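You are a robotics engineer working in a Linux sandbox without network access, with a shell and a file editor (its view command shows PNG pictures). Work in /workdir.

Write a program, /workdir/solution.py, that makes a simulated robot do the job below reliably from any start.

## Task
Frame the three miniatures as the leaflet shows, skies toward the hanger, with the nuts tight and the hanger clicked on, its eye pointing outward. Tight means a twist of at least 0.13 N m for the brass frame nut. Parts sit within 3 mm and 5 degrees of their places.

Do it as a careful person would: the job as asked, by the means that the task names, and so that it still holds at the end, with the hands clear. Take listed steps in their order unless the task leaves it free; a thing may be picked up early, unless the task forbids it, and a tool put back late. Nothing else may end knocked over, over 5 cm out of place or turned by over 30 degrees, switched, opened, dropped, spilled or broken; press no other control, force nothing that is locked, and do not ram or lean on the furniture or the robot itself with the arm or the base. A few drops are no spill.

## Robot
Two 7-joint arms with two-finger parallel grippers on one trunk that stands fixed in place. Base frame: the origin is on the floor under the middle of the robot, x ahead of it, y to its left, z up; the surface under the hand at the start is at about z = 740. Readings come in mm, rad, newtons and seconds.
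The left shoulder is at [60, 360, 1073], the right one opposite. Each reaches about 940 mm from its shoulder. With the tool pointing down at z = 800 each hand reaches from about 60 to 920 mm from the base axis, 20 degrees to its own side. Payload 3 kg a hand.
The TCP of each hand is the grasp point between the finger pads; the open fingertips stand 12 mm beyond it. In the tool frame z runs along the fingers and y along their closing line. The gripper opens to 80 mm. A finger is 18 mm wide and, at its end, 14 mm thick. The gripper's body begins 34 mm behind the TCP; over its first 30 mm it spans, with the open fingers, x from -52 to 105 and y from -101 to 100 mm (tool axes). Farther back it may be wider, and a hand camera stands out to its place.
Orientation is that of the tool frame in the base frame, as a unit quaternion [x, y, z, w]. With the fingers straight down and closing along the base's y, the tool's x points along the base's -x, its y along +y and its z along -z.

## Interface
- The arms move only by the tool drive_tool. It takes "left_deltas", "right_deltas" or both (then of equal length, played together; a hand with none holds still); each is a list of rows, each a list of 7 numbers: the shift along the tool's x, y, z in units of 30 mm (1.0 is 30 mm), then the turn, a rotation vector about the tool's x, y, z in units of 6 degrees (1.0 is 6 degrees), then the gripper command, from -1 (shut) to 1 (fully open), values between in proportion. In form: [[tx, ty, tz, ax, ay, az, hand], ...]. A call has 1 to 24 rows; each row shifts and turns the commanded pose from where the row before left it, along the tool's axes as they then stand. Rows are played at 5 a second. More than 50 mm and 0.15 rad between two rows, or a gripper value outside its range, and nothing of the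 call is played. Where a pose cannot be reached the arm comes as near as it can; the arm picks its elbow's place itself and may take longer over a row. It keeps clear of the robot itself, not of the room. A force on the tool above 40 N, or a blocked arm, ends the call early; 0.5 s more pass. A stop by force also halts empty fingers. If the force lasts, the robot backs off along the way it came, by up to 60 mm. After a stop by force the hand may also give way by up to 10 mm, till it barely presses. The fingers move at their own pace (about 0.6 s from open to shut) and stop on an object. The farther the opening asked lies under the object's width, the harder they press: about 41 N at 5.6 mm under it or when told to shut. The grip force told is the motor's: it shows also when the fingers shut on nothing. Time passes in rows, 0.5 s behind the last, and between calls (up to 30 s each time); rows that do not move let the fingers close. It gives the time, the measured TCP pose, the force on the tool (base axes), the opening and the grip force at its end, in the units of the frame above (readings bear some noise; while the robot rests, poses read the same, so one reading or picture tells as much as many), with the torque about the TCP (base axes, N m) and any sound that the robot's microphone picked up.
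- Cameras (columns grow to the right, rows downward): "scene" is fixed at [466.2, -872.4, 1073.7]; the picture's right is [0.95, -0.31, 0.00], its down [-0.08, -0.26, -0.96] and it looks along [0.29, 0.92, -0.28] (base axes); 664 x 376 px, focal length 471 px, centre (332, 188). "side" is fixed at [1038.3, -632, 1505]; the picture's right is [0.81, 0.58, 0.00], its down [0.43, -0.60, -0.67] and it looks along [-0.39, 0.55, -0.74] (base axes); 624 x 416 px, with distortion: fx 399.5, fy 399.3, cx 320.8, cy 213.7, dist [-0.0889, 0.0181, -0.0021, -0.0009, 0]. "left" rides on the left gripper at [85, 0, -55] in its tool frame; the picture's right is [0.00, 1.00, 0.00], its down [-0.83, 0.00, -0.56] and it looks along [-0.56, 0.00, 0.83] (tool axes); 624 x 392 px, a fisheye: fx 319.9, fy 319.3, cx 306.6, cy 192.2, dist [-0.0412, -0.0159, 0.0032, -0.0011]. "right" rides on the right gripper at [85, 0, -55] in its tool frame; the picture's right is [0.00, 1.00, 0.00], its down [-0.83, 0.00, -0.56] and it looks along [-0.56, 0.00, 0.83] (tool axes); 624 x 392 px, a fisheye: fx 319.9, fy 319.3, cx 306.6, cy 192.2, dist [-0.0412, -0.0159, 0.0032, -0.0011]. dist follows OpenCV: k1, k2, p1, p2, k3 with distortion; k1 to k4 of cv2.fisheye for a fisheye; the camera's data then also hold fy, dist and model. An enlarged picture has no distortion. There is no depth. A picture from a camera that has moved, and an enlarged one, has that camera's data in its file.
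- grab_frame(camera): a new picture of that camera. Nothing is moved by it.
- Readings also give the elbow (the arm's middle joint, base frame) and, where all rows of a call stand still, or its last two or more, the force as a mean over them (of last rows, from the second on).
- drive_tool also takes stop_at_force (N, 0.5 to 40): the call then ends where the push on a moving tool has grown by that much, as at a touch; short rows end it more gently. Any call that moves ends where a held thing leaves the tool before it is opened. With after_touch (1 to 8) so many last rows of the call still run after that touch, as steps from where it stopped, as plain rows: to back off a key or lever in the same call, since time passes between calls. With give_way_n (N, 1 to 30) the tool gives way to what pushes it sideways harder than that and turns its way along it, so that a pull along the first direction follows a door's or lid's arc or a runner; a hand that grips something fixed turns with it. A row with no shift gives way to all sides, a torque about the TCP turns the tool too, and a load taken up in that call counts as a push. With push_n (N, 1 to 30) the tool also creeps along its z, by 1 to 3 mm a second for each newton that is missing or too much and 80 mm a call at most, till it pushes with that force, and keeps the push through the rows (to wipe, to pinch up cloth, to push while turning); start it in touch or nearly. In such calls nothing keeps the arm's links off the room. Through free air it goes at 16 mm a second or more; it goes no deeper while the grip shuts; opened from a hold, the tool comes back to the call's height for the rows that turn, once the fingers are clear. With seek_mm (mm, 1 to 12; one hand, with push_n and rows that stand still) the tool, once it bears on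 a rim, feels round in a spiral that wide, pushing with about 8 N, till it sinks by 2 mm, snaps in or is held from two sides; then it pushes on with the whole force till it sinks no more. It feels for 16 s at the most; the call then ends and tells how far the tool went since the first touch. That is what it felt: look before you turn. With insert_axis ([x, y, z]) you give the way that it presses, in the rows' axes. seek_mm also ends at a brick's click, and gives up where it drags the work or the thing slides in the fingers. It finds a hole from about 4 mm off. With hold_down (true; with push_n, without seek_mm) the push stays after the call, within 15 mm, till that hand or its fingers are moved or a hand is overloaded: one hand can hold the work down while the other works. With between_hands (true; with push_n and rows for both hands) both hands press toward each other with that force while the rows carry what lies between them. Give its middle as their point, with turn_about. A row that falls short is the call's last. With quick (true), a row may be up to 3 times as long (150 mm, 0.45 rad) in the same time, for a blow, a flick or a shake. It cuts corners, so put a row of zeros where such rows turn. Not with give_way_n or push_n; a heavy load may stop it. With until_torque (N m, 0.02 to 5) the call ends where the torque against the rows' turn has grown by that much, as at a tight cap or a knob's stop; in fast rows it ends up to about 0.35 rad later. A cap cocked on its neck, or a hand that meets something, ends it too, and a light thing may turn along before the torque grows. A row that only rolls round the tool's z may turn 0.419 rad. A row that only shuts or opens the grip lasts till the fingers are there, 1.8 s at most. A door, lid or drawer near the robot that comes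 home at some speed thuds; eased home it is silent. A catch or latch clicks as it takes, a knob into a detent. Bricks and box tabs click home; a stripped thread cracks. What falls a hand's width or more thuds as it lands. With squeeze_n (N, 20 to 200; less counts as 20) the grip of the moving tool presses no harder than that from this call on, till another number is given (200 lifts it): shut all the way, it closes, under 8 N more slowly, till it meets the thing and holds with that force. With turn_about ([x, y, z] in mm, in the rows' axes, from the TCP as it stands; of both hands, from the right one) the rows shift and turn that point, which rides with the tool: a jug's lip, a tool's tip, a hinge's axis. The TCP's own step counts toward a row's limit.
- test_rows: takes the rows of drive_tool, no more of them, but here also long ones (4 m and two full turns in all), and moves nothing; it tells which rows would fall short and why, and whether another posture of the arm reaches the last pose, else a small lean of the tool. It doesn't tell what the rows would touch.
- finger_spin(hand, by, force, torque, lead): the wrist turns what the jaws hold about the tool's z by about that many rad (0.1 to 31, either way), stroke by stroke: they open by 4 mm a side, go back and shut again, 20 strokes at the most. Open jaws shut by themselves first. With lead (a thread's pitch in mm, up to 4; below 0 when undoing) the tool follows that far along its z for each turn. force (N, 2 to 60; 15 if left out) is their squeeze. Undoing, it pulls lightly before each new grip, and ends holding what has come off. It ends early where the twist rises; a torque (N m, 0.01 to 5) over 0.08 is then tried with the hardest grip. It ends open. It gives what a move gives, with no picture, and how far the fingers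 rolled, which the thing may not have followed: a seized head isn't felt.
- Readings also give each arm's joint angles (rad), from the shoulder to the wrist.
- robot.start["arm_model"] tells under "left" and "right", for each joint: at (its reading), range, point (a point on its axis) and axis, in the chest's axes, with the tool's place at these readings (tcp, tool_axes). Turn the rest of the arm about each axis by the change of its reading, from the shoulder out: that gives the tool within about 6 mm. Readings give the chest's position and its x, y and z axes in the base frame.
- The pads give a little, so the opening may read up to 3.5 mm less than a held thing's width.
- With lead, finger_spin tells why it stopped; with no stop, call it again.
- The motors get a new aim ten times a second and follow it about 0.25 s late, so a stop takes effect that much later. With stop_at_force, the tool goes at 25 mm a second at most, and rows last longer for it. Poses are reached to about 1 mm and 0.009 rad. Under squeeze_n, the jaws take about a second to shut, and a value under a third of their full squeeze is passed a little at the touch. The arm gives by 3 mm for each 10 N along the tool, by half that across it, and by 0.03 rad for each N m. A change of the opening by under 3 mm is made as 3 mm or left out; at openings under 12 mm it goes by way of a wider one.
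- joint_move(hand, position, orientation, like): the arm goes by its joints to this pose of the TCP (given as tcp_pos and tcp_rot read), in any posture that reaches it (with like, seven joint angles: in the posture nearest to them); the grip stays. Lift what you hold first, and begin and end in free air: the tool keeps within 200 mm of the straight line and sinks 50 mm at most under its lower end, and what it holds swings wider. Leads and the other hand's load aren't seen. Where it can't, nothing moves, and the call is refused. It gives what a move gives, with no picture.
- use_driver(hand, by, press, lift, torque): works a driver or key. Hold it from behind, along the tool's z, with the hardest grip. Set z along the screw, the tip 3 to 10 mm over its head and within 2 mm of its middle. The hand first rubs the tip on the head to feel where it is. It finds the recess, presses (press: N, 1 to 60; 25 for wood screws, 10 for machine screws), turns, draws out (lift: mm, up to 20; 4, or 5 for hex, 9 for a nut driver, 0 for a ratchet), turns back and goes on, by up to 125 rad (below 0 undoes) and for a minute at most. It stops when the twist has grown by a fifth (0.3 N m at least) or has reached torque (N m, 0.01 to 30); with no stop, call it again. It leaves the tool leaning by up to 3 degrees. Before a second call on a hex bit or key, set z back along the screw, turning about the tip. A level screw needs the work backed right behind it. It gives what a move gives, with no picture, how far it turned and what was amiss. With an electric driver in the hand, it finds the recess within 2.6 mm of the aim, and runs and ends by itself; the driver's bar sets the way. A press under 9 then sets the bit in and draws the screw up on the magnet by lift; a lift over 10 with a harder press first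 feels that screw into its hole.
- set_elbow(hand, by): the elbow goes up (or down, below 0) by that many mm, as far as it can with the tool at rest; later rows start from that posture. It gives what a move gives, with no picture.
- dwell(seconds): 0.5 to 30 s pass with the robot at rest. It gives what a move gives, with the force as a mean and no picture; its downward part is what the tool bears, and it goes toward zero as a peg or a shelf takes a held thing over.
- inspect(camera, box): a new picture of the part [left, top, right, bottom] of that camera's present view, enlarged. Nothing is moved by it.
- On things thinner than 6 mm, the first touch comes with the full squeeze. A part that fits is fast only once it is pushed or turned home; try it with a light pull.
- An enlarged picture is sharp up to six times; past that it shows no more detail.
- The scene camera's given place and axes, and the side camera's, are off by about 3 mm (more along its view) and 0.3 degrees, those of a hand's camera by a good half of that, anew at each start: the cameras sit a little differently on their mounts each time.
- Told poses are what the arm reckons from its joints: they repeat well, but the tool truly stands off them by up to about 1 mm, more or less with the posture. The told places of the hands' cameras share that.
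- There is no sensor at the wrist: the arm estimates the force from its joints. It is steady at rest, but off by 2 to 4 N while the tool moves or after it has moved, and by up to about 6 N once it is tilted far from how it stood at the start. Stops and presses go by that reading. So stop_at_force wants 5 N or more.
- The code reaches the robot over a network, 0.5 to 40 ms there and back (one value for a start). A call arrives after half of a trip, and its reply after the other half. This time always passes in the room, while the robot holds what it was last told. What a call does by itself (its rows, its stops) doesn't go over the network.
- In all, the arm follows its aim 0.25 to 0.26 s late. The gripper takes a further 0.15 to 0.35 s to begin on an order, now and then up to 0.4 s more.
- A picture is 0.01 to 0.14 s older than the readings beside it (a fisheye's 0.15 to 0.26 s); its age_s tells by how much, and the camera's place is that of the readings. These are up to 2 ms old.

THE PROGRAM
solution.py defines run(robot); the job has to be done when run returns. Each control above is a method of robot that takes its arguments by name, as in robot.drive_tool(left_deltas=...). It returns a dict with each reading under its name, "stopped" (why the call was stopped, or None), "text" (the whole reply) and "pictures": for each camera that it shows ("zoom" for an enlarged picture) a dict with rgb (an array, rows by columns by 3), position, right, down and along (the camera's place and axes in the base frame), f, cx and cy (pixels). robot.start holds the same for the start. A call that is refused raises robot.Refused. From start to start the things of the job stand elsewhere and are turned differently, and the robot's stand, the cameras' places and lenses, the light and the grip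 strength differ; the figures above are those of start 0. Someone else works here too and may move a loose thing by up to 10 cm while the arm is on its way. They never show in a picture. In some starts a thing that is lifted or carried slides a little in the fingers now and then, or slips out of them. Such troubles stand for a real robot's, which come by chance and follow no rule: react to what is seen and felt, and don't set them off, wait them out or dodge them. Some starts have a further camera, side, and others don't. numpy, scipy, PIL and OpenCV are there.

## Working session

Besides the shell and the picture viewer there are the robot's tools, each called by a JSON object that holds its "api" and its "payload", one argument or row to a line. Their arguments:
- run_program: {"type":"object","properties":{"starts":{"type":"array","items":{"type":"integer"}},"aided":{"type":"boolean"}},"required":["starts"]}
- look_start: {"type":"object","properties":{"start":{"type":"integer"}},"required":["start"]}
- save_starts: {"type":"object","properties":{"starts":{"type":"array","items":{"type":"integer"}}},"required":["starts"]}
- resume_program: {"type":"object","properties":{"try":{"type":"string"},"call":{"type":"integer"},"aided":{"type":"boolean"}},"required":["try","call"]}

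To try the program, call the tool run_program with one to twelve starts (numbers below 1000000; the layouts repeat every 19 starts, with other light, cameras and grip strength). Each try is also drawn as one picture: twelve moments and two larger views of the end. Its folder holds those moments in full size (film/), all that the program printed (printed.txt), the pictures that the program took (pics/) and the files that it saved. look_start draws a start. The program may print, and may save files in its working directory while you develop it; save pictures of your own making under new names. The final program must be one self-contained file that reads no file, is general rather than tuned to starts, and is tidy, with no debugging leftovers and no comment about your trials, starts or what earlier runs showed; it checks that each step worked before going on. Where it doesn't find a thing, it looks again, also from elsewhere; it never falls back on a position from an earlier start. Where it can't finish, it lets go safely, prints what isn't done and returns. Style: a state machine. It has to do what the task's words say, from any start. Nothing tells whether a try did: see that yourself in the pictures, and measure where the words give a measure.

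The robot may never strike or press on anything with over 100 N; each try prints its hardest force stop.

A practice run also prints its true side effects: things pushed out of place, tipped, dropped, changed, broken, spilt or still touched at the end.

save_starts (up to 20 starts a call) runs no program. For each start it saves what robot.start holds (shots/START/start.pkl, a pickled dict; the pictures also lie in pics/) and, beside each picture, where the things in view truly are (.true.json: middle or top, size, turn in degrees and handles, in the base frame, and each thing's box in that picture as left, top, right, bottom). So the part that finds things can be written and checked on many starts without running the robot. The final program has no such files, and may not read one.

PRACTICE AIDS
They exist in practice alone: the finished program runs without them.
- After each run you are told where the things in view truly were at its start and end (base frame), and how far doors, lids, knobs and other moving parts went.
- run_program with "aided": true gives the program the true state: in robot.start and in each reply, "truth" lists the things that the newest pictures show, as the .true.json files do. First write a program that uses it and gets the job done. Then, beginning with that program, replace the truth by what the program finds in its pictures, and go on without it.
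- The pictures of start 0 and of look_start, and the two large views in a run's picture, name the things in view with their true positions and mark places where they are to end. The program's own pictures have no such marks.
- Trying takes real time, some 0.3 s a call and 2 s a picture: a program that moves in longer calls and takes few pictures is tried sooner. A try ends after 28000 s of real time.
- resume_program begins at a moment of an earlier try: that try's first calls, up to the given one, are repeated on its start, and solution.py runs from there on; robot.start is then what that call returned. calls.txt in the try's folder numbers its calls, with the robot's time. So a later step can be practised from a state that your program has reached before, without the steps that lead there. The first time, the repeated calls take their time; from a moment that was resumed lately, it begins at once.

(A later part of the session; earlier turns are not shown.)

```bash
cd /workdir && cat src/e_arm.py src/f_planning.py
```

```text
# ------------------------------------------------------------------ an arm

class Setback(Exception):
    """A step went wrong; the job goes on from a fresh look at the table."""


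@dataclass
class Load:
    kind: Kind
    pose: np.ndarray  # in the tool's axes
    gap: float        # between the fingers that hold it


class Arm:
    """One arm with its gripper and camera. The aim is the pose last commanded."""
    WRIST, WRIST_OFFSET = 207, 88

    def __init__(self, robot, name):
        start = robot.start
        self.robot, self.name, self.side = robot, name, 1 if name == "left" else -1
        self.shoulder = start["chest position"] + np.dot(start["arm_model"][name]["point"][0], start["chest axes"])
        self.load = self.table_tint = None
        self.heard = ""
        self.read(start)
        self.aim, self.opening = self.pose, OPEN
        self.lens = start["pictures"][name]
        self.mount, self.mount_error = inverse(self.pose) @ camera_pose(self.lens), np.eye(4)
        self.parking = tool_pose(420, 530 * self.side, TABLE + 260)

    def read(self, reply):
        self.pose = shift(*reply[f"{self.name}_tcp_pos"])
        self.pose[:3, :3] = Rotation.from_quat(reply[f"{self.name}_tcp_rot"]).as_matrix()
        self.gap = reply[f"{self.name}_finger_gap"]
        self.roll = self.side * (np.degrees(reply[f"{self.name}_joint angles"][6]) + 45)
        self.force, self.torque = np.array(reply[f"{self.name}_ft_force"]), reply[f"{self.name}_torque"]
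        self.heard += "".join(line for line in reply["text"].splitlines() if line.startswith("heard"))
        self.stopped = reply["stopped"] or ""
        if "now the measured one" in self.stopped:
            self.aim = self.pose
        if self.load and ("left the tool" in self.stopped or self.gap < self.load.gap - 8):
            lost, self.load, self.aim = self.load.kind, None, self.pose
            raise Setback(f"the {lost.name} slipped out of the fingers")

    # reach

    def stretch(self, pose):
        """The distance from the shoulder to the wrist; the straight arm spans 719."""
        offset = moved(inverse(pose), self.shoulder)
        return np.hypot(offset[2] + self.WRIST, np.hypot(*offset[:2]) - self.WRIST_OFFSET)

    def easy_yaw(self, pose):
        """The yaw that leaves the last joint in the middle of its range."""
        x, y, _ = pose[:3, 3] - self.shoulder
        return np.degrees(np.arctan2(y, x)) - 45 * self.side

    def reaches(self, pose, spare):
        return (230 < self.stretch(pose) < 716 - spare and self.side * pose[1, 3] > spare - 290
                and abs(wrapped(yaw_of(pose) - self.easy_yaw(pose))) < 154 - spare)

    def within_reach(self, pose):
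        """The pose, drawn toward the shoulder if the arm is too short for it."""
        way = (self.shoulder - pose[:3, 3])[:2]
        return shift(*way / np.hypot(*way) * 1.2 * max(0, self.stretch(pose) - 708)) @ pose

    def effort(self, pose):
        return 0.15 * max(0, self.stretch(pose) - 650) + 0.02 * abs(wrapped(yaw_of(pose) - self.easy_yaw(pose)))

    def coordinates(self, pose, roll):
        """Place, lean and yaw of a pose; of all turns of that yaw, the one nearest to the roll."""
        axis = np.cross(pose[:3, 2], (0, 0, 1))
        lean = axis * lean_of(pose) / (np.linalg.norm(axis) + 1e-9)
        near = self.easy_yaw(pose) + roll
        return np.array([*pose[:3, 3], *lean[:2], near + wrapped(yaw_of(turn(*-lean) @ pose) - near)])

    def path(self, start, goal, step):
        """The poses, one to a row, on the straight way between two poses."""
        turning = abs(wrapped(yaw_of(goal) - yaw_of(start))) > 3
        first = self.coordinates(start, self.roll)
        last = self.coordinates(goal, 0 if turning else first[5] - self.easy_yaw(goal))
        way = last - first
        rows = int(max(np.linalg.norm(way[:3]) / step, (np.hypot(*way[3:5]) + abs(way[5])) / 8)) + 1
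        return [shift(*c[:3]) @ turn(*c[3:5]) @ turn(z=c[5]) @ FINGERS_DOWN
                for c in np.linspace(first, last, rows + 1)[1:]]

    # motion

    def play(self, poses, **options):
        """Drive through the poses; tells whether nothing stopped the arm."""
        for first in range(0, len(poses), 24):
            rows = []
            for pose in poses[first:first + 24]:
                step, self.aim = inverse(self.aim) @ pose, pose
                rows.append(np.r_[step[:3, 3] / 30, rotation_vector(step) / 6, 2 * self.opening / OPEN - 1].tolist())
            self.read(self.robot.drive_tool(**{f"{self.name}_deltas": rows}, **options))
            if self.stopped:
                return False
        return True

    def is_at(self, pose, distance, angle):
        miss = inverse(pose) @ self.pose
        return np.linalg.norm(miss[:3, 3]) < distance and np.linalg.norm(rotation_vector(miss)) < angle

    def move(self, *goals, step=35):
        """Go through free air by way of the goals, and come to rest at the last."""
        poses = [pose for leg in zip((self.aim, *goals), goals) for pose in self.path(*leg, step)]
        if not self.play(poses + poses[-1:] * 2) or not self.is_at(goals[-1], 12, 4):
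            self.aim = self.pose
            raise Setback(f"the {self.name} arm fell short of its goal ({self.stopped or 'out of reach'})")
        if not self.is_at(goals[-1], 2.5, 1.2):
            self.aim = self.pose
            self.play([goals[-1]] * 3)

    def settle(self, goal, tolerance):
        """Come down on the goal in small hops, until the joints' friction is made up for."""
        self.move(shift(z=6) @ goal, shift(z=2) @ goal, goal)
        for attempt in range(10):
            miss, twist = self.pose[:3, 3] - goal[:3, 3], wrapped(yaw_of(self.pose) - yaw_of(goal))
            lever = self.load.kind.radius if self.load else 30
            if max(*np.abs(miss[:2]), min(lever, 76) * np.radians(abs(twist))) < tolerance * (1 + attempt / 8):
                break
            self.aim = shift(*goal[:3, 3] + 0.7 * miss) @ turn(z=0.7 * twist) @ shift(*-goal[:3, 3]) @ goal
            aside = shift(0, 3, 5) @ goal @ turn(z=1.5)
            self.play([aside, aside, shift(z=2) @ goal, goal, goal, goal])
        log("settle", attempt, miss, twist)  # DEV

    def lower(self, z, step, force=5):
        """Go straight down to that height, or until the hand meets something; tells if it did."""
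        for _ in range(3):
            start, before = self.aim, self.pose[2, 3]
            poses = self.path(start, shift(z=z - before) @ start, step)
            if not self.play(poses + poses[-1:], stop_at_force=force):
                asked = "as much as was asked" in self.stopped
                self.aim = shift(z=self.pose[2, 3] - start[2, 3]) @ start if asked else self.pose
                return True
            if self.pose[2, 3] < z + 0.25:
                break
        return False

    def lift(self):
        """Go straight up, gently at first."""
        self.move(*(shift(z=z) @ self.aim for z in (3, 8, 18)), self.within_reach(shift(z=30) @ self.aim), step=20)

    def grip(self, opening):
        self.opening = min(opening, OPEN)
        self.play([self.aim] * 2)

    def spin(self, **options):
        self.load = None
        self.read(self.robot.finger_spin(hand=self.name, **options))
        self.aim, self.opening = self.pose, self.gap

    def wring(self, enough):
        """Turn a knob with the hardest grip, till its twist is enough or the fingers have slid round
        it; gives the twist that it withstood."""
        opening, twists = self.opening, [0.0] * 3
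        self.grip(0)
        while len(twists) < 23 and np.mean(sorted(twists)[-3:]) < enough:
            self.play([self.aim @ turn(z=5)] * 2)
            twists.append(self.torque[2])
        self.grip(opening)
        log("wring", np.mean(sorted(twists)[-3:]), len(twists) - 3, np.mean(twists[3:]))  # DEV
        return np.mean(sorted(twists)[-3:])

    # sight

    def picture(self, points=None):
        """The camera's whole picture, or the part of it that holds the points, enlarged."""
        if points is None:
            return self.robot.grab_frame(camera=self.name)["pictures"][self.name]
        rays = moved(inverse(self.pose @ self.mount @ self.mount_error), points)
        slopes = np.clip(rays[:, :2] / np.maximum(rays[:, 2:], 10), -1.2, 1.2)
        frame = [(x, y, 1) for y in (slopes[:, 1].min(), slopes[:, 1].max())
                 for x in (slopes[:, 0].min(), slopes[:, 0].max())]
        (us, vs), (height, width, _) = fisheye_pixels(np.array(frame), self.lens).T, self.lens["rgb"].shape
        part = max(*us[::2], 0), max(*vs[:2], 0), min(*us[1::2], width), min(*vs[2:], height)
        return self.robot.inspect(camera=self.name, box=[round(edge) for edge in part])["pictures"]["zoom"]

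    def look(self, points=None):
        picture = self.picture(points)
        return View(picture, camera_pose(picture) @ self.mount_error, [(self.pose, hand_blockers(self.gap))],
                    self.table_tint)

    def calibrate(self):
        """Find how the camera sits on its mount from where it sees the fingers; tells if it did."""
        view = View(self.picture(moved(self.pose, corners(box(20, 120, (-25, 14))))), self.mount)
        fit = find_pose(view, finger_shape(self.gap), np.eye(4), (6, 6, 6, 0, 0, 0), (2, 2, 2, 0.2, 0.2, 0.2))
        log("calibrate", self.name, fit.support, fit.pose[:3, 3], rotation_vector(fit.pose))  # DEV
        if fit.support > 0.7:
            self.mount_error = inverse(fit.pose @ self.mount) @ self.mount
        return fit.support > 0.7


# ------------------------------------------------------------------ what lies where

def frame_with(seated, add):
    """The frame as far as it is built; add is Shape.joined or Shape.covered."""
    shape, swatches = FRAME.shape, FRAME.swatches
    for kind, seat in seated:
        if kind not in FLATS:
            shape, swatches = add(shape, kind.shape, seat), FRAME.swatches[-2:]
    return replace(FRAME, shape=shape, swatches=swatches)


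class Scene:
    """What is known of the table: the frame, the parts in it, the loose ones and the free room."""

    def __init__(self):
        self.frame = self.room = self.leaflet = None
        self.seated, self.loose, self.refuted = [], [], []

    def seated_things(self):
        return [Thing(kind, self.frame.pose @ seat) for kind, seat in self.seated]

    def update(self, top, wanted):
        """Take in a new view of the whole table, on which the wanted kinds of parts should lie."""
        frames = top.find(frame_with(self.seated, Shape.joined), 1, [])
        if not frames:
            raise Setback("the frame is not to be seen")
        self.frame, self.loose = replace(frames[0], kind=FRAME), []
        for kind in sorted(set(wanted), key=KINDS.index):
            known = self.seated_things() + self.loose + [thing for thing in self.refuted if thing.kind is kind]
            self.loose += top.find(kind, wanted.count(kind), known)
        log("survey", frames[0].merit, *[(t.kind.name[:4], *np.round(t.pose[:3, 3]).astype(int).tolist(), round(yaw_of(t.pose)), round(float(t.merit), 2)) for t in frames + self.loose])  # DEV
        table = top.bare.copy()
        for thing in self.loose:
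            if thing.kind not in FLATS:
                rows, columns = top.cells(moved(thing.pose, corners(thing.kind.shape.bounds(14))))
                cv2.fillConvexPoly(table, cv2.convexHull(np.c_[columns, rows]), 1)
        self.room = cv2.distanceTransform(np.pad(table[1:-1, 1:-1], 1), cv2.DIST_L2, 3) * top.PITCH
        # What hides the far part of the table is taken to be the leaflet, which leans back.
        columns = np.flatnonzero(table.any(axis=0))[::7]
        rows = grey_closing(len(table) - 1 - table[::-1, columns].argmax(axis=0), 13)
        feet = [top.points[row, column, :2] for row, column in zip(rows, columns)
                if row + 6 < len(table) and top.source[row + 6, column] >= 0]
        self.leaflet = np.reshape([(x + back, y + aside, TABLE + 1.75 * back) for x, y in feet
                                   for back in range(0, 130, 6) for aside in (-15, 15)], (-1, 3))

    def obstacles(self, but=None):
        """Points on all that a hand could run into."""
        things = [self.frame, *self.loose, *(thing for thing in self.seated_things() if thing.kind not in FLATS)]
        return np.concatenate([self.leaflet] + [moved(thing.pose, thing.kind.shape.points)
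                                                for thing in things if thing is not but])

    def room_at(self, points):
        """How far the bare table stretches round each of the points."""
        return self.room[TopView.cells(points)]


def touches(pose, solids, points, margin):
    """Whether the boxes at that pose come nearer to one of the points than the margin."""
    local, solids = moved(inverse(pose), points), np.add(solids, [[-margin], [margin]])
    local = local[((local > solids[:, 0].min(axis=0)) & (local < solids[:, 1].max(axis=0))).all(axis=1)]
    return any(((local > low) & (local < high)).all(axis=1).any() for low, high in solids)


def hand_fits(tool, gap, obstacles, margin):
    lowest = min(moved(tool, corners(solid))[:, 2].min() for solid in HAND_BODY)
    return lowest > TABLE + 4 + margin and not touches(tool, hand_solids(gap), obstacles, margin)


def opening_for(tool, width, obstacles, margin):
    """How far the fingers have room to open round a thing of that width; 0 if they have none."""
    openings = (min(width + play, OPEN) for play in (12, 7, 3))
    return next((opening for opening in openings if hand_fits(tool, opening, obstacles, margin)), 0)


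# ------------------------------------------------------------------ planning

@dataclass
class Grip:
    pose: np.ndarray  # of the tool, in the thing's axes
    width: float
    cost: float


@dataclass
class Pick:
    arm: Arm
    thing: Thing
    grip: Grip

    @property
    def tool(self):
        return self.thing.pose @ self.grip.pose


def grip_at(x, y, tips, yaw, tilt, width, cost=0):
    """The grip whose pads bear on the thing at x, y and reach down to the height of tips."""
    cos, sin = np.cos(np.radians(tilt)), abs(np.sin(np.radians(tilt)))
    back = FINGERTIP + (6.5 * sin - 5) / cos
    return Grip(tool_pose(x, y, tips + 5, yaw, tilt) @ shift(z=-back), width, cost + abs(tilt))


def either_way(values):
    return sorted({sign * value for value in values for sign in (1, -1)})


def grips_on(kind, tilts):
    return [grip_at(slide, 0, kind.tips, yaw, tilt, kind.width, abs(slide) / 3) for slide in either_way(kind.slides)
            for yaw in range(0, 360, 15 if kind is NUT else 180) for tilt in either_way(tilts)]


def grips_to_fetch(kind):
    """Grips that will do for carrying a part to a handier place."""
    grips = grips_on(kind, LONG_REACH[:3] if kind in FLATS else LONG_REACH)
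    for tilt in either_way(LONG_REACH):
        if kind is BAR:
            grips += [grip_at(0, 0, 12.5, yaw, tilt, 70.5, 15) for yaw in (90, -90)]
        if kind is HANGER:
            grips += [grip_at(0, 0, 4, yaw, tilt, kind.width, 5) for yaw in range(15, 360, 30)]
    return grips


class Planner:
    """Chooses which hand takes which thing, how it grips it and where it puts it."""

    def __init__(self, scene, arms):
        self.scene, self.arms = scene, arms

    def seating(self, arm, grip, steps, spare=18):
        """The easiest of the steps for a part in that grip, as (cost, step, turn of the part)."""
        obstacles, options = self.scene.obstacles(), []
        for step in steps:
            kind, seat = step
            for yaw in range(0, 360, kind.period or 30):
                tool = self.scene.frame.pose @ seat @ turn(z=yaw) @ grip
                if arm.reaches(tool, spare):
                    options.append((arm.effort(tool), step, yaw, tool))
        for cost, step, yaw, tool in sorted(options, key=lambda option: option[0]):
            rolls = range(0, 360, 20) if step[0] is NUT else [0]
            if (hand_fits(tool, step[0].width + 5, obstacles, 0.3 if spare > 10 else -2) and not any(
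                    touches(tool @ turn(z=roll), HAND_BODY, self.scene.leaflet, spare / 3) for roll in rolls)):
                return cost, step, yaw
        return None

    def ways_to_seat(self, steps):
        """All (cost, arm, grip) with which one of the steps, which take like parts, can be done."""
        kind = steps[0][0]
        for arm, grip in itertools.product(self.arms, grips_on(kind, kind.tilts)):
            seating = self.seating(arm, grip.pose, steps)
            if seating:
                yield grip.cost + seating[0], arm, grip

    def ways_with(self, grips):
        return [(grip.cost, arm, grip) for arm in self.arms for grip in grips]

    def pick(self, things, ways, shunned=(), margin=0.8, spare=6):
        """The easiest of the ways to take one of the things, away from tool poses that failed."""
        options = []
        for thing, (cost, arm, grip) in itertools.product(things, ways):
            pick = Pick(arm, thing, grip)
            if arm.reaches(pick.tool, spare):
                cost += arm.effort(pick.tool) + apart(thing.pose, self.scene.frame.pose) / 10
                cost += sum(20 for tool in shunned
                            if apart(tool, pick.tool) < 20 and np.abs(tool - pick.tool)[:3, :3].max() < 0.4)
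                options.append((cost, pick))
        for _, pick in sorted(options, key=lambda option: option[0]):
            obstacles = self.scene.obstacles(but=None if pick.thing.kind is FRAME else pick.thing)
            if hand_fits(pick.tool, min(pick.grip.width + 3, OPEN), obstacles, margin):
                return pick
        return None

    def spot(self, arm, kind, held, grip, ways, keep_free):
        """A bare place near the held pose for a part in that grip; if there are ways to seat it, a
        place where one of them can take it."""
        obstacles = np.r_[self.scene.obstacles(), keep_free]
        places = grid(np.arange(320, 800, 14), np.arange(-600, 600, 14), TABLE).reshape(-1, 3)
        places = places[self.scene.room_at(places) > 20]
        reach = [np.hypot(*(places - other.shoulder)[:, :2].T) for other in {arm, *(way[1] for way in ways)}]
        costs = np.maximum(np.max(reach, axis=0), 660) + 0.4 * np.hypot(*(places - held[:3, 3])[:, :2].T)
        options = [(cost + abs(yaw), place, yaw) for cost, place in zip(costs, places) for yaw in range(-90, 91, 30)]
        for _, place, yaw in sorted(options, key=lambda option: option[0]):
            pose = lying(*place, yaw_of(held) + yaw)
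            if (self.scene.room_at(moved(pose, kind.shape.points[::4])).min() > 10
                    and arm.reaches(pose @ grip.pose, 15)
                    and not touches(pose, [kind.shape.bounds(0)], obstacles, 11)
                    and hand_fits(pose @ grip.pose, grip.width + 12, obstacles, -2.5)
                    and (not ways or self.pick([Thing(kind, pose)], ways, margin=3, spare=16))):
                return pose
        return None

    def lane(self, steps):
        """Points on the way along which the frame has yet to be drawn."""
        return np.concatenate([moved(shift(-way) @ self.scene.frame.pose, FRAME.shape.points[::3])
                               for way in np.linspace(0, 1.15 * self.distance_to_draw(steps), 5)])

    def distance_to_draw(self, steps):
        """How much nearer the frame has to come for all the steps to be within reach."""
        scene, distance = copy.copy(self.scene), 0
        scene.loose = []
        for step in steps:
            while distance < 300 and not any(Planner(scene, self.arms).ways_to_seat([step])):
                distance += 5
                scene.frame = Thing(FRAME, shift(-distance) @ self.scene.frame.pose)
        return distance + 12 if distance else 0

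    def room_to_draw(self, distance):
        """How far, up to that distance, the frame can be drawn and leave a finger's room, and what stops it."""
        for way in range(15, distance + 5, 5):
            for thing in self.scene.loose:
                points = moved(thing.pose, thing.kind.shape.points)
                if touches(shift(-way - 18) @ self.scene.frame.pose, FRAME.shape.solids, points, 3):
                    return way - 5, thing
        return distance, None

    def grips_on_frame(self):
        """The frame is taken by an end wall, or by a rail that sits on its studs."""
        bars = [seat[1, 3] for kind, seat in self.scene.seated if kind is BAR]
        holds = [(-12, y, 15, 0, 13.5) for y in (130.2, -130.2) if all(abs(y - bar) > 30 for bar in bars)]
        holds += [(seat[0, 3], 0, seat[2, 3] + 3, 90, RAIL.width) for kind, seat in self.scene.seated if kind is RAIL]
        return [grip_at(x, y, tips, yaw + flip, tilt, width, abs(y) / 10) for x, y, tips, yaw, width in holds
                for flip in (0, 180) for tilt in either_way(LONG_REACH)]
```

```bash
cd /workdir && cat src/g_job.py
```

```text
# ------------------------------------------------------------------ the job

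class Job:
    """A state machine: each state is a method that does one thing and returns the next state."""
    PATIENCE = 10  # setbacks in a row before it gives up
    NUDGES = ((0, 0), (0, 0), (0.7, 0), (-0.7, 0), (0, 0.7), (0, -0.7))

    def __init__(self, robot):
        self.robot = robot
        self.arms = [Arm(robot, "left"), Arm(robot, "right")]
        self.arm = self.arms[0]      # the one at work; the other is parked
        self.scene = Scene()
        self.planner = Planner(self.scene, self.arms)
        self.steps = list(LEAFLET)   # still to be done
        self.pick = self.step = self.target = None
        self.draw_by = self.surveys = self.setbacks = self.picks = self.misses = 0
        self.shunned = []

    def run(self):
        state = self.prepare
        while state:
            checkpoint(self, state)  # DEV
            try:
                state = state()
            except (Setback, self.robot.Refused) as setback:
                print(f"Setback: {setback}.")
                log("SETBACK", setback)  # DEV
                self.setbacks += 1
                state = self.recover if self.setbacks < self.PATIENCE else self.finish

    # finding and choosing

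    def prepare(self):
        for arm in self.arms:
            for nearer in (0, 80, 160):
                arm.move(shift(nearer, 0, 0) @ arm.parking, step=45)
                if arm.calibrate():
                    break
        return self.survey

    def survey(self):
        """Look the whole table over, each time from somewhat other places."""
        offset = shift(*((0, 0, 0), (30, 70, -50), (40, -70, -30))[self.surveys % 3])
        self.surveys += 1
        views, worker = [], self.arm
        for arm in sorted(self.arms, key=lambda arm: arm is not worker):
            self.use(arm)
            inner, outer = (220, 480) if arm.side > 0 else (-40, -330)
            for x, y in ((450, inner), (680, inner), (680, outer), (450, outer)):
                self.travel(offset @ tool_pose(x, y, TABLE + 340, tilt=15))
                views.append(arm.look())
                if arm.load:
                    views[-1].blockers.append((arm.pose @ arm.load.pose, [arm.load.kind.shape.bounds(3)]))
            note_table_tints(views[-4:])
            arm.table_tint = views[-1].table_tint
        self.use(worker)
        wanted = [kind for kind, _ in self.steps]
        if worker.load:
            wanted.remove(worker.load.kind)
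        self.scene.update(TopView(views), wanted)
        return self.carry if worker.load else self.plan

    def plan(self):
        """Choose what to take next: a part to seat, else a part or the frame to bring within reach."""
        if not self.steps:
            return self.finish
        self.picks += 1
        if self.picks % 8 == 0:
            raise Setback("the work makes no headway")
        kind = self.steps[0][0]
        things = [thing for thing in self.scene.loose if thing.kind is kind]
        if not things:
            self.scene.refuted.clear()
            raise Setback(f"no {kind.name} is to be seen")
        for margin, spare in ((0.8, 8), (-2.5, 3)):
            for self.pick in self.choices(things, self.shunned, margin, spare):
                if self.pick:
                    log("pick", self.pick.arm.name, self.pick.thing.kind.name, self.pick.tool[:3, 3], yaw_of(self.pick.tool), lean_of(self.pick.tool), self.pick.arm.stretch(self.pick.tool), margin)  # DEV
                    return self.look
        self.scene.refuted += things
        raise Setback(f"no hand can get at the {kind.name}")

    def choices(self, things, *terms):
        """The picks that would help to get one of the things seated, the best first."""
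        planner, kind = self.planner, things[0].kind
        ways = list(planner.ways_to_seat(self.steps_for(kind)))
        yield planner.pick(things, ways, *terms)
        self.draw_by, blocker = planner.room_to_draw(planner.distance_to_draw(self.steps))
        if self.draw_by >= 15:
            yield planner.pick([self.scene.frame], planner.ways_with(planner.grips_on_frame()), *terms)
        pick = ways and planner.pick(things, planner.ways_with(grips_to_fetch(kind)), *terms)
        if pick and planner.spot(pick.arm, kind, pick.thing.pose, pick.grip, ways, planner.lane(self.steps)) is not None:
            yield pick
        if blocker:
            yield planner.pick([blocker], planner.ways_with(grips_to_fetch(blocker.kind)), *terms)

    def look(self):
        """Make sure from close by where the chosen thing lies."""
        arm, thing, kind, planned = self.pick.arm, self.pick.thing, self.pick.thing.kind, self.pick.tool
        self.use(arm)
        arm.opening = OPEN
        self.travel(shift(z=kind.standoff) @ planned)
        if thing.kind is FRAME:
            self.locate_frame(arm.look())
        else:
            pose = examine(arm.look(moved(thing.pose, corners(kind.shape.bounds(18)))), thing)
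            if pose is None:
                self.scene.refuted.append(thing)
                self.shunned.append(planned)
                raise Setback(f"the {kind.name} is not where it was seen")
            thing.pose, thing.eye = pose, None
        if not arm.reaches(self.pick.tool, 1) or np.abs(self.pick.tool - planned)[:3, :3].max() > 0.15:
            return self.plan
        return self.grasp

    # taking and carrying

    def grasp(self):
        arm, thing, tool, width = self.arm, self.pick.thing, self.pick.tool, self.pick.grip.width
        obstacles = self.scene.obstacles(but=None if thing.kind is FRAME else thing)
        self.shunned.append(tool)
        arm.grip(opening_for(tool, width, obstacles, 3) or width + 3.5)
        arm.settle(shift(z=14) @ tool, 0.5)
        arm.lower(tool[2, 3], step=3, force=7)
        log("grasp", arm.opening, arm.pose[:3, 3] - tool[:3, 3], arm.stopped[:20])  # DEV
        if arm.pose[2, 3] > tool[2, 3] + 2:
            raise Setback(f"the fingers landed on something beside the {thing.kind.name}")
        arm.grip(0)
        if abs(arm.gap - width + 1) > 3.5:
            raise Setback(f"the fingers did not close on the {thing.kind.name}")
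        self.shunned.pop()
        if thing.kind is FRAME:
            return self.draw_frame
        held = inverse(arm.pose) @ thing.pose
        arm.heard = ""
        arm.load, self.misses = Load(thing.kind, shift(y=-held[1, 3]) @ held, arm.gap), 0
        self.scene.loose.remove(thing)
        arm.lift()
        return self.carry

    def draw_frame(self):
        arm, start = self.arm, self.arm.pose
        arm.move(shift(-self.draw_by) @ arm.aim, step=6)
        self.scene.frame.pose = shift(*(arm.pose - start)[:2, 3]) @ self.scene.frame.pose
        self.let_go()
        self.travel(shift(z=FRAME.standoff) @ self.pick.tool)
        self.locate_frame(arm.look())
        return self.plan

    def carry(self):
        """Go on to the seat if this hand can put the part there, else to a handier place."""
        arm, load = self.arm, self.arm.load
        seating = self.planner.seating(arm, inverse(load.pose), self.steps_for(load.kind), spare=8)
        if not seating or lean_of(load.pose) > max(load.kind.tilts) + 4 or abs(load.gap - load.kind.width) > 5:
            return self.set_down
        _, self.step, yaw = seating
        self.target = self.step[1] @ turn(z=yaw)
        return self.align

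    def set_down(self):
        arm, kind, planner = self.arm, self.arm.load.kind, self.planner
        steps, grip = self.steps_for(kind), Grip(inverse(arm.load.pose), arm.load.gap, 0)
        ways = list(planner.ways_to_seat(steps)) if steps and self.setbacks < 3 else []
        spot = planner.spot(arm, kind, arm.pose @ arm.load.pose, grip, ways, planner.lane(self.steps))
        if spot is None:
            raise Setback(f"there is no room to put the {kind.name} down")
        tool = spot @ inverse(arm.load.pose)
        self.travel(shift(z=28) @ tool)
        arm.lower(tool[2, 3] + 4, step=5, force=8) or arm.lower(tool[2, 3] - 4, step=1.2)
        log("set_down", spot[:3, 3], arm.pose[2, 3] - tool[2, 3])  # DEV
        if arm.pose[2, 3] > tool[2, 3] + 6:
            raise Setback(f"something lies where the {kind.name} was to be put")
        held = arm.pose @ arm.load.pose
        self.scene.loose.append(Thing(kind, lying(*held[:2, 3], TABLE, yaw_of(held))))
        self.let_go()
        return self.plan

    # seating

    def align(self):
        """Hold the part over its seat, and measure both in the same picture."""
        arm, kind, scene = self.arm, self.arm.load.kind, self.scene
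        aside = shift(-self.target[0, 3] if kind is RAIL else 0, 0, 45)
        before = scene.frame.pose
        self.travel(before @ aside @ self.target @ inverse(arm.load.pose))
        seat = moved(before @ self.target, corners(box(150, 150, (0, 5))))
        view = self.look_at_load(seat if kind in (*FLATS, BAR) else None)
        self.locate_frame(view)
        if apart(before @ self.target, scene.frame.pose @ self.target) > 8:
            return self.carry
        if kind in (NUT, HANGER):
            self.find_post()
        return self.insert

    def insert(self):
        """Lower the part until it touches; if that is too early, try again a little aside."""
        arm, kind = self.arm, self.arm.load.kind
        tool = self.scene.frame.pose @ self.target @ inverse(arm.load.pose)
        if lean_of(tool) > max(kind.tilts) + 6:
            return self.set_down
        above, deep_enough = shift(z=kind.lead_in + 4) @ tool, tool[2, 3] + kind.slack
        if kind is PANE:  # its pocket is too shallow to go by sight, so the rim is felt first
            arm.move(above @ shift(y=3.5), step=15)
            arm.lower(tool[2, 3] - 4, step=1.0, force=6)
            deep_enough = arm.pose[2, 3] - 1.5
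            log("rim", arm.pose[2, 3] - tool[2, 3])  # DEV
        arm.settle(above @ shift(*self.NUDGES[self.misses]), 0.2)
        arm.lower(tool[2, 3] - 4, step=1.2, force=7)
        log("insert", kind.name, arm.pose[:3, 3] - tool[:3, 3], wrapped(yaw_of(arm.pose) - yaw_of(tool)), lean_of(tool), arm.stopped[:16])  # DEV
        if arm.pose[2, 3] < deep_enough:
            return self.tighten if kind is NUT else self.release
        arm.lift()
        self.misses += 1
        return self.align if self.misses < len(self.NUDGES) else self.set_down

    def tighten(self):
        """Run the nut down its stud, then turn it on with the hardest grip and measure the twist."""
        arm, height = self.arm, (self.scene.frame.pose @ self.target)[2, 3] + NUT.tips + FINGERTIP
        for attempt in range(7):
            arm.spin(by=19, lead=NUT_PITCH, force=25, torque=1.5 * TIGHT)
            log("spin", arm.pose[2, 3] - height, self.robot.last["text"].split("fingers rolled")[-1][:150].replace("\n", " "))  # DEV
            if "on nothing" in arm.stopped:
                break
            is_down = arm.stopped or attempt >= 2
            arm.move(tool_pose(*arm.pose[:2, 3], height + (0.5 if is_down else 2.5), arm.easy_yaw(arm.pose) + 50))
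            if is_down and arm.wring(2.5 * TIGHT) > 1.2 * TIGHT:
                return self.release
        raise Setback("the nut did not come tight")

    def release(self):
        self.let_go()
        return self.check

    def check(self):
        """See that the part sits where the leaflet shows it; if not, it counts as loose again."""
        arm, scene, (kind, seat) = self.arm, self.scene, self.step
        place = scene.frame.pose @ seat
        arm.opening = OPEN
        self.travel(shift(z=place[2, 3] + 30 + kind.standoff - arm.aim[2, 3]) @ arm.aim)
        view = arm.look(moved(place, corners(box(150, 150, (0, 5)))) if kind in (*FLATS, BAR) else None)
        self.locate_frame(view, [self.step])
        place = scene.frame.pose @ seat
        if kind in (NUT, HANGER):
            view = arm.look(moved(place, corners(kind.shape.bounds(15))))
        view.blockers += [(thing.pose, thing.kind.shape.solids) for thing in [scene.frame, *scene.seated_things()]]
        fit = find_pose(view, kind.shape, place, (1.5, 1.5, 0, 0, 0, 0), (1, 1, 1, 1, 1, kind.swing / 2))
        miss = inverse(place) @ fit.pose
        log("check", kind.name, fit.support, miss[:3, 3], rotation_vector(miss), unlikeness(view, kind, fit.pose))  # DEV
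        if fit.support < 0.55 or np.abs(miss[:3, 3]).max() > (4 if kind is PANE else 3) or abs(yaw_of(miss)) > 4:
            print(f"The {kind.name} does not sit right.")
            scene.loose.append(Thing(kind, place))
            return self.plan
        return self.press if kind is HANGER else self.tick_off

    def press(self):
        """Press straight on the hanger's cap with the shut fingertips, until it is heard to snap."""
        arm = self.arm
        cap = self.scene.frame.pose @ self.target @ shift(z=HANGER_TOP + FINGERTIP)
        arm.grip(0)
        for aside in self.NUDGES[1:]:
            arm.move(shift(*np.multiply(aside, 2), 8) @ tool_pose(*cap[:3, 3], yaw_of(arm.aim)), step=15)
            arm.lower(cap[2, 3] - 8, step=1.5)
            for _ in range(20):
                if "snap" in arm.heard or arm.force[2] > 34 or "limit" in arm.stopped:
                    break
                arm.play([shift(*0.1 * arm.force[:2], -1.5) @ arm.aim] * 2)
            log("press", arm.pose[:3, 3] - cap[:3, 3], arm.force, arm.heard)  # DEV
            arm.lift()
            if "snap" in arm.heard:
                return self.tick_off
        raise Setback("the hanger did not click")

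    def tick_off(self):
        self.scene.seated.append(self.step)
        self.steps = [step for step in self.steps if step is not self.step]
        self.setbacks = self.picks = 0
        self.shunned.clear()
        return self.plan

    # trouble and the end

    def recover(self):
        if self.arm.load:
            self.arm.lift()
        else:
            self.let_go()
        return self.survey

    def finish(self):
        try:
            if self.arm.load:
                self.set_down()
        except (Setback, self.robot.Refused):
            self.arm.lower(TABLE + 12, step=4)
        try:
            self.let_go()
            self.travel(self.arm.parking)
        except (Setback, self.robot.Refused) as setback:
            print(f"Could not park: {setback}.")
        if self.steps:
            print("Not done:", ", ".join(kind.name for kind, _ in self.steps))
        else:
            print("The miniatures are framed, the nuts are tight and the hanger is on.")
        return None

    # shared by the states

    def steps_for(self, kind):
        """The steps that a part of that kind could do now."""
        return list(itertools.takewhile(lambda step: step[0] is kind, self.steps))

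    def use(self, arm):
        if arm is not self.arm:
            self.travel(self.arm.parking)
            self.arm = arm

    def travel(self, goal):
        """Up, across and down, at the lowest height that clears everything on the way."""
        arm = self.arm
        obstacles = self.scene.obstacles() if self.scene.frame else np.zeros((0, 3))
        solids = [] if not arm.load else [arm.load.kind.shape.bounds(0)]
        for height in TABLE + np.array([45, 70, 90, 130, 190, 270]):
            up, over = (arm.within_reach(shift(z=max(0, height - pose[2, 3])) @ pose) for pose in (arm.aim, goal))
            if all(hand_fits(pose, OPEN, obstacles, 8)
                   and not (solids and touches(pose @ arm.load.pose, solids, obstacles, 12))
                   for pose in arm.path(up, over, 20)):
                break
        arm.move(up, over, arm.within_reach(goal), step=28 if arm.load else 45)

    def let_go(self):
        self.arm.load = None
        if self.arm.opening == 0:
            self.arm.grip(self.arm.gap + 6)
        self.arm.lift()

    def look_at_load(self, points):
        """Measure how the part sits in the fingers, in a picture that holds the points too."""
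        arm, load = self.arm, self.arm.load
        held, shape = arm.pose @ load.pose, load.kind.shape
        view = arm.look(None if points is None else np.r_[points, moved(held, corners(shape.bounds(8)))])
        depth = 0.05 if load.kind is PANE else 2  # glass shows too faintly to tell its distance
        freedom = (2, 0.5, depth / 2, 0.3, depth, 0.3 if load.kind.period else 0)
        fit = find_pose(view, shape, held, (3, 1, depth, 0, depth, 0), freedom)
        log("held", fit.support, (inverse(held) @ fit.pose)[:3, 3], rotation_vector(inverse(held) @ fit.pose))  # DEV
        load.pose = inverse(arm.pose) @ fit.pose
        view.blockers.append((fit.pose, np.add(shape.solids, [[-1], [1]])))
        return view

    def locate_frame(self, view, just_done=()):
        """Measure where the frame lies now; once both rails cover it, by the parts in it too."""
        frame, seated = self.scene.frame, [*self.scene.seated, *just_done]
        covered = sum(kind is RAIL for kind, _ in seated) == RAIL.count
        shape = frame_with(seated, Shape.joined if covered else Shape.covered).shape
        guess = lying(*frame.pose[:2, 3], TABLE + 2, yaw_of(frame.pose))
        fit = find_pose(view, shape, guess, (6, 6, 3, 0, 0, 2), (3, 3, 2, 0.4, 0.4, 1))
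        log("frame", fit.support, (inverse(frame.pose) @ fit.pose)[:2, 3], fit.pose[2, 3], rotation_vector(inverse(levelled(fit.pose)) @ fit.pose)[:2], yaw_of(fit.pose))  # DEV
        if fit.support < 0.55:
            raise Setback("the frame is not where it was seen")
        frame.pose = fit.pose

    def find_post(self):
        """Go close, and place the frame exactly by the stud or peg that the part goes on."""
        arm, frame, kind = self.arm, self.scene.frame, self.arm.load.kind
        shape = STUD if kind is NUT else PEG
        tip = frame.pose @ self.target @ shift(z=kind.lead_in)
        arm.move(shift(z=14) @ tip @ inverse(arm.load.pose), step=10)
        view = self.look_at_load(moved(tip, corners(shape.bounds(10))))
        view.blockers += [(thing.pose, thing.kind.shape.solids) for thing in self.scene.seated_things()]
        fit = find_pose(view, shape, tip, (3, 3, 0, 0, 0, 0), (2, 2, 0.2, 0, 0, 0))
        log("post", fit.support, (fit.pose - tip)[:3, 3], fit.spread[:3])  # DEV
        if fit.support > 0.55:
            frame.pose = shift(*(fit.pose - tip)[:3, 3]) @ frame.pose


def run(robot):
    Job(robot).run()
```

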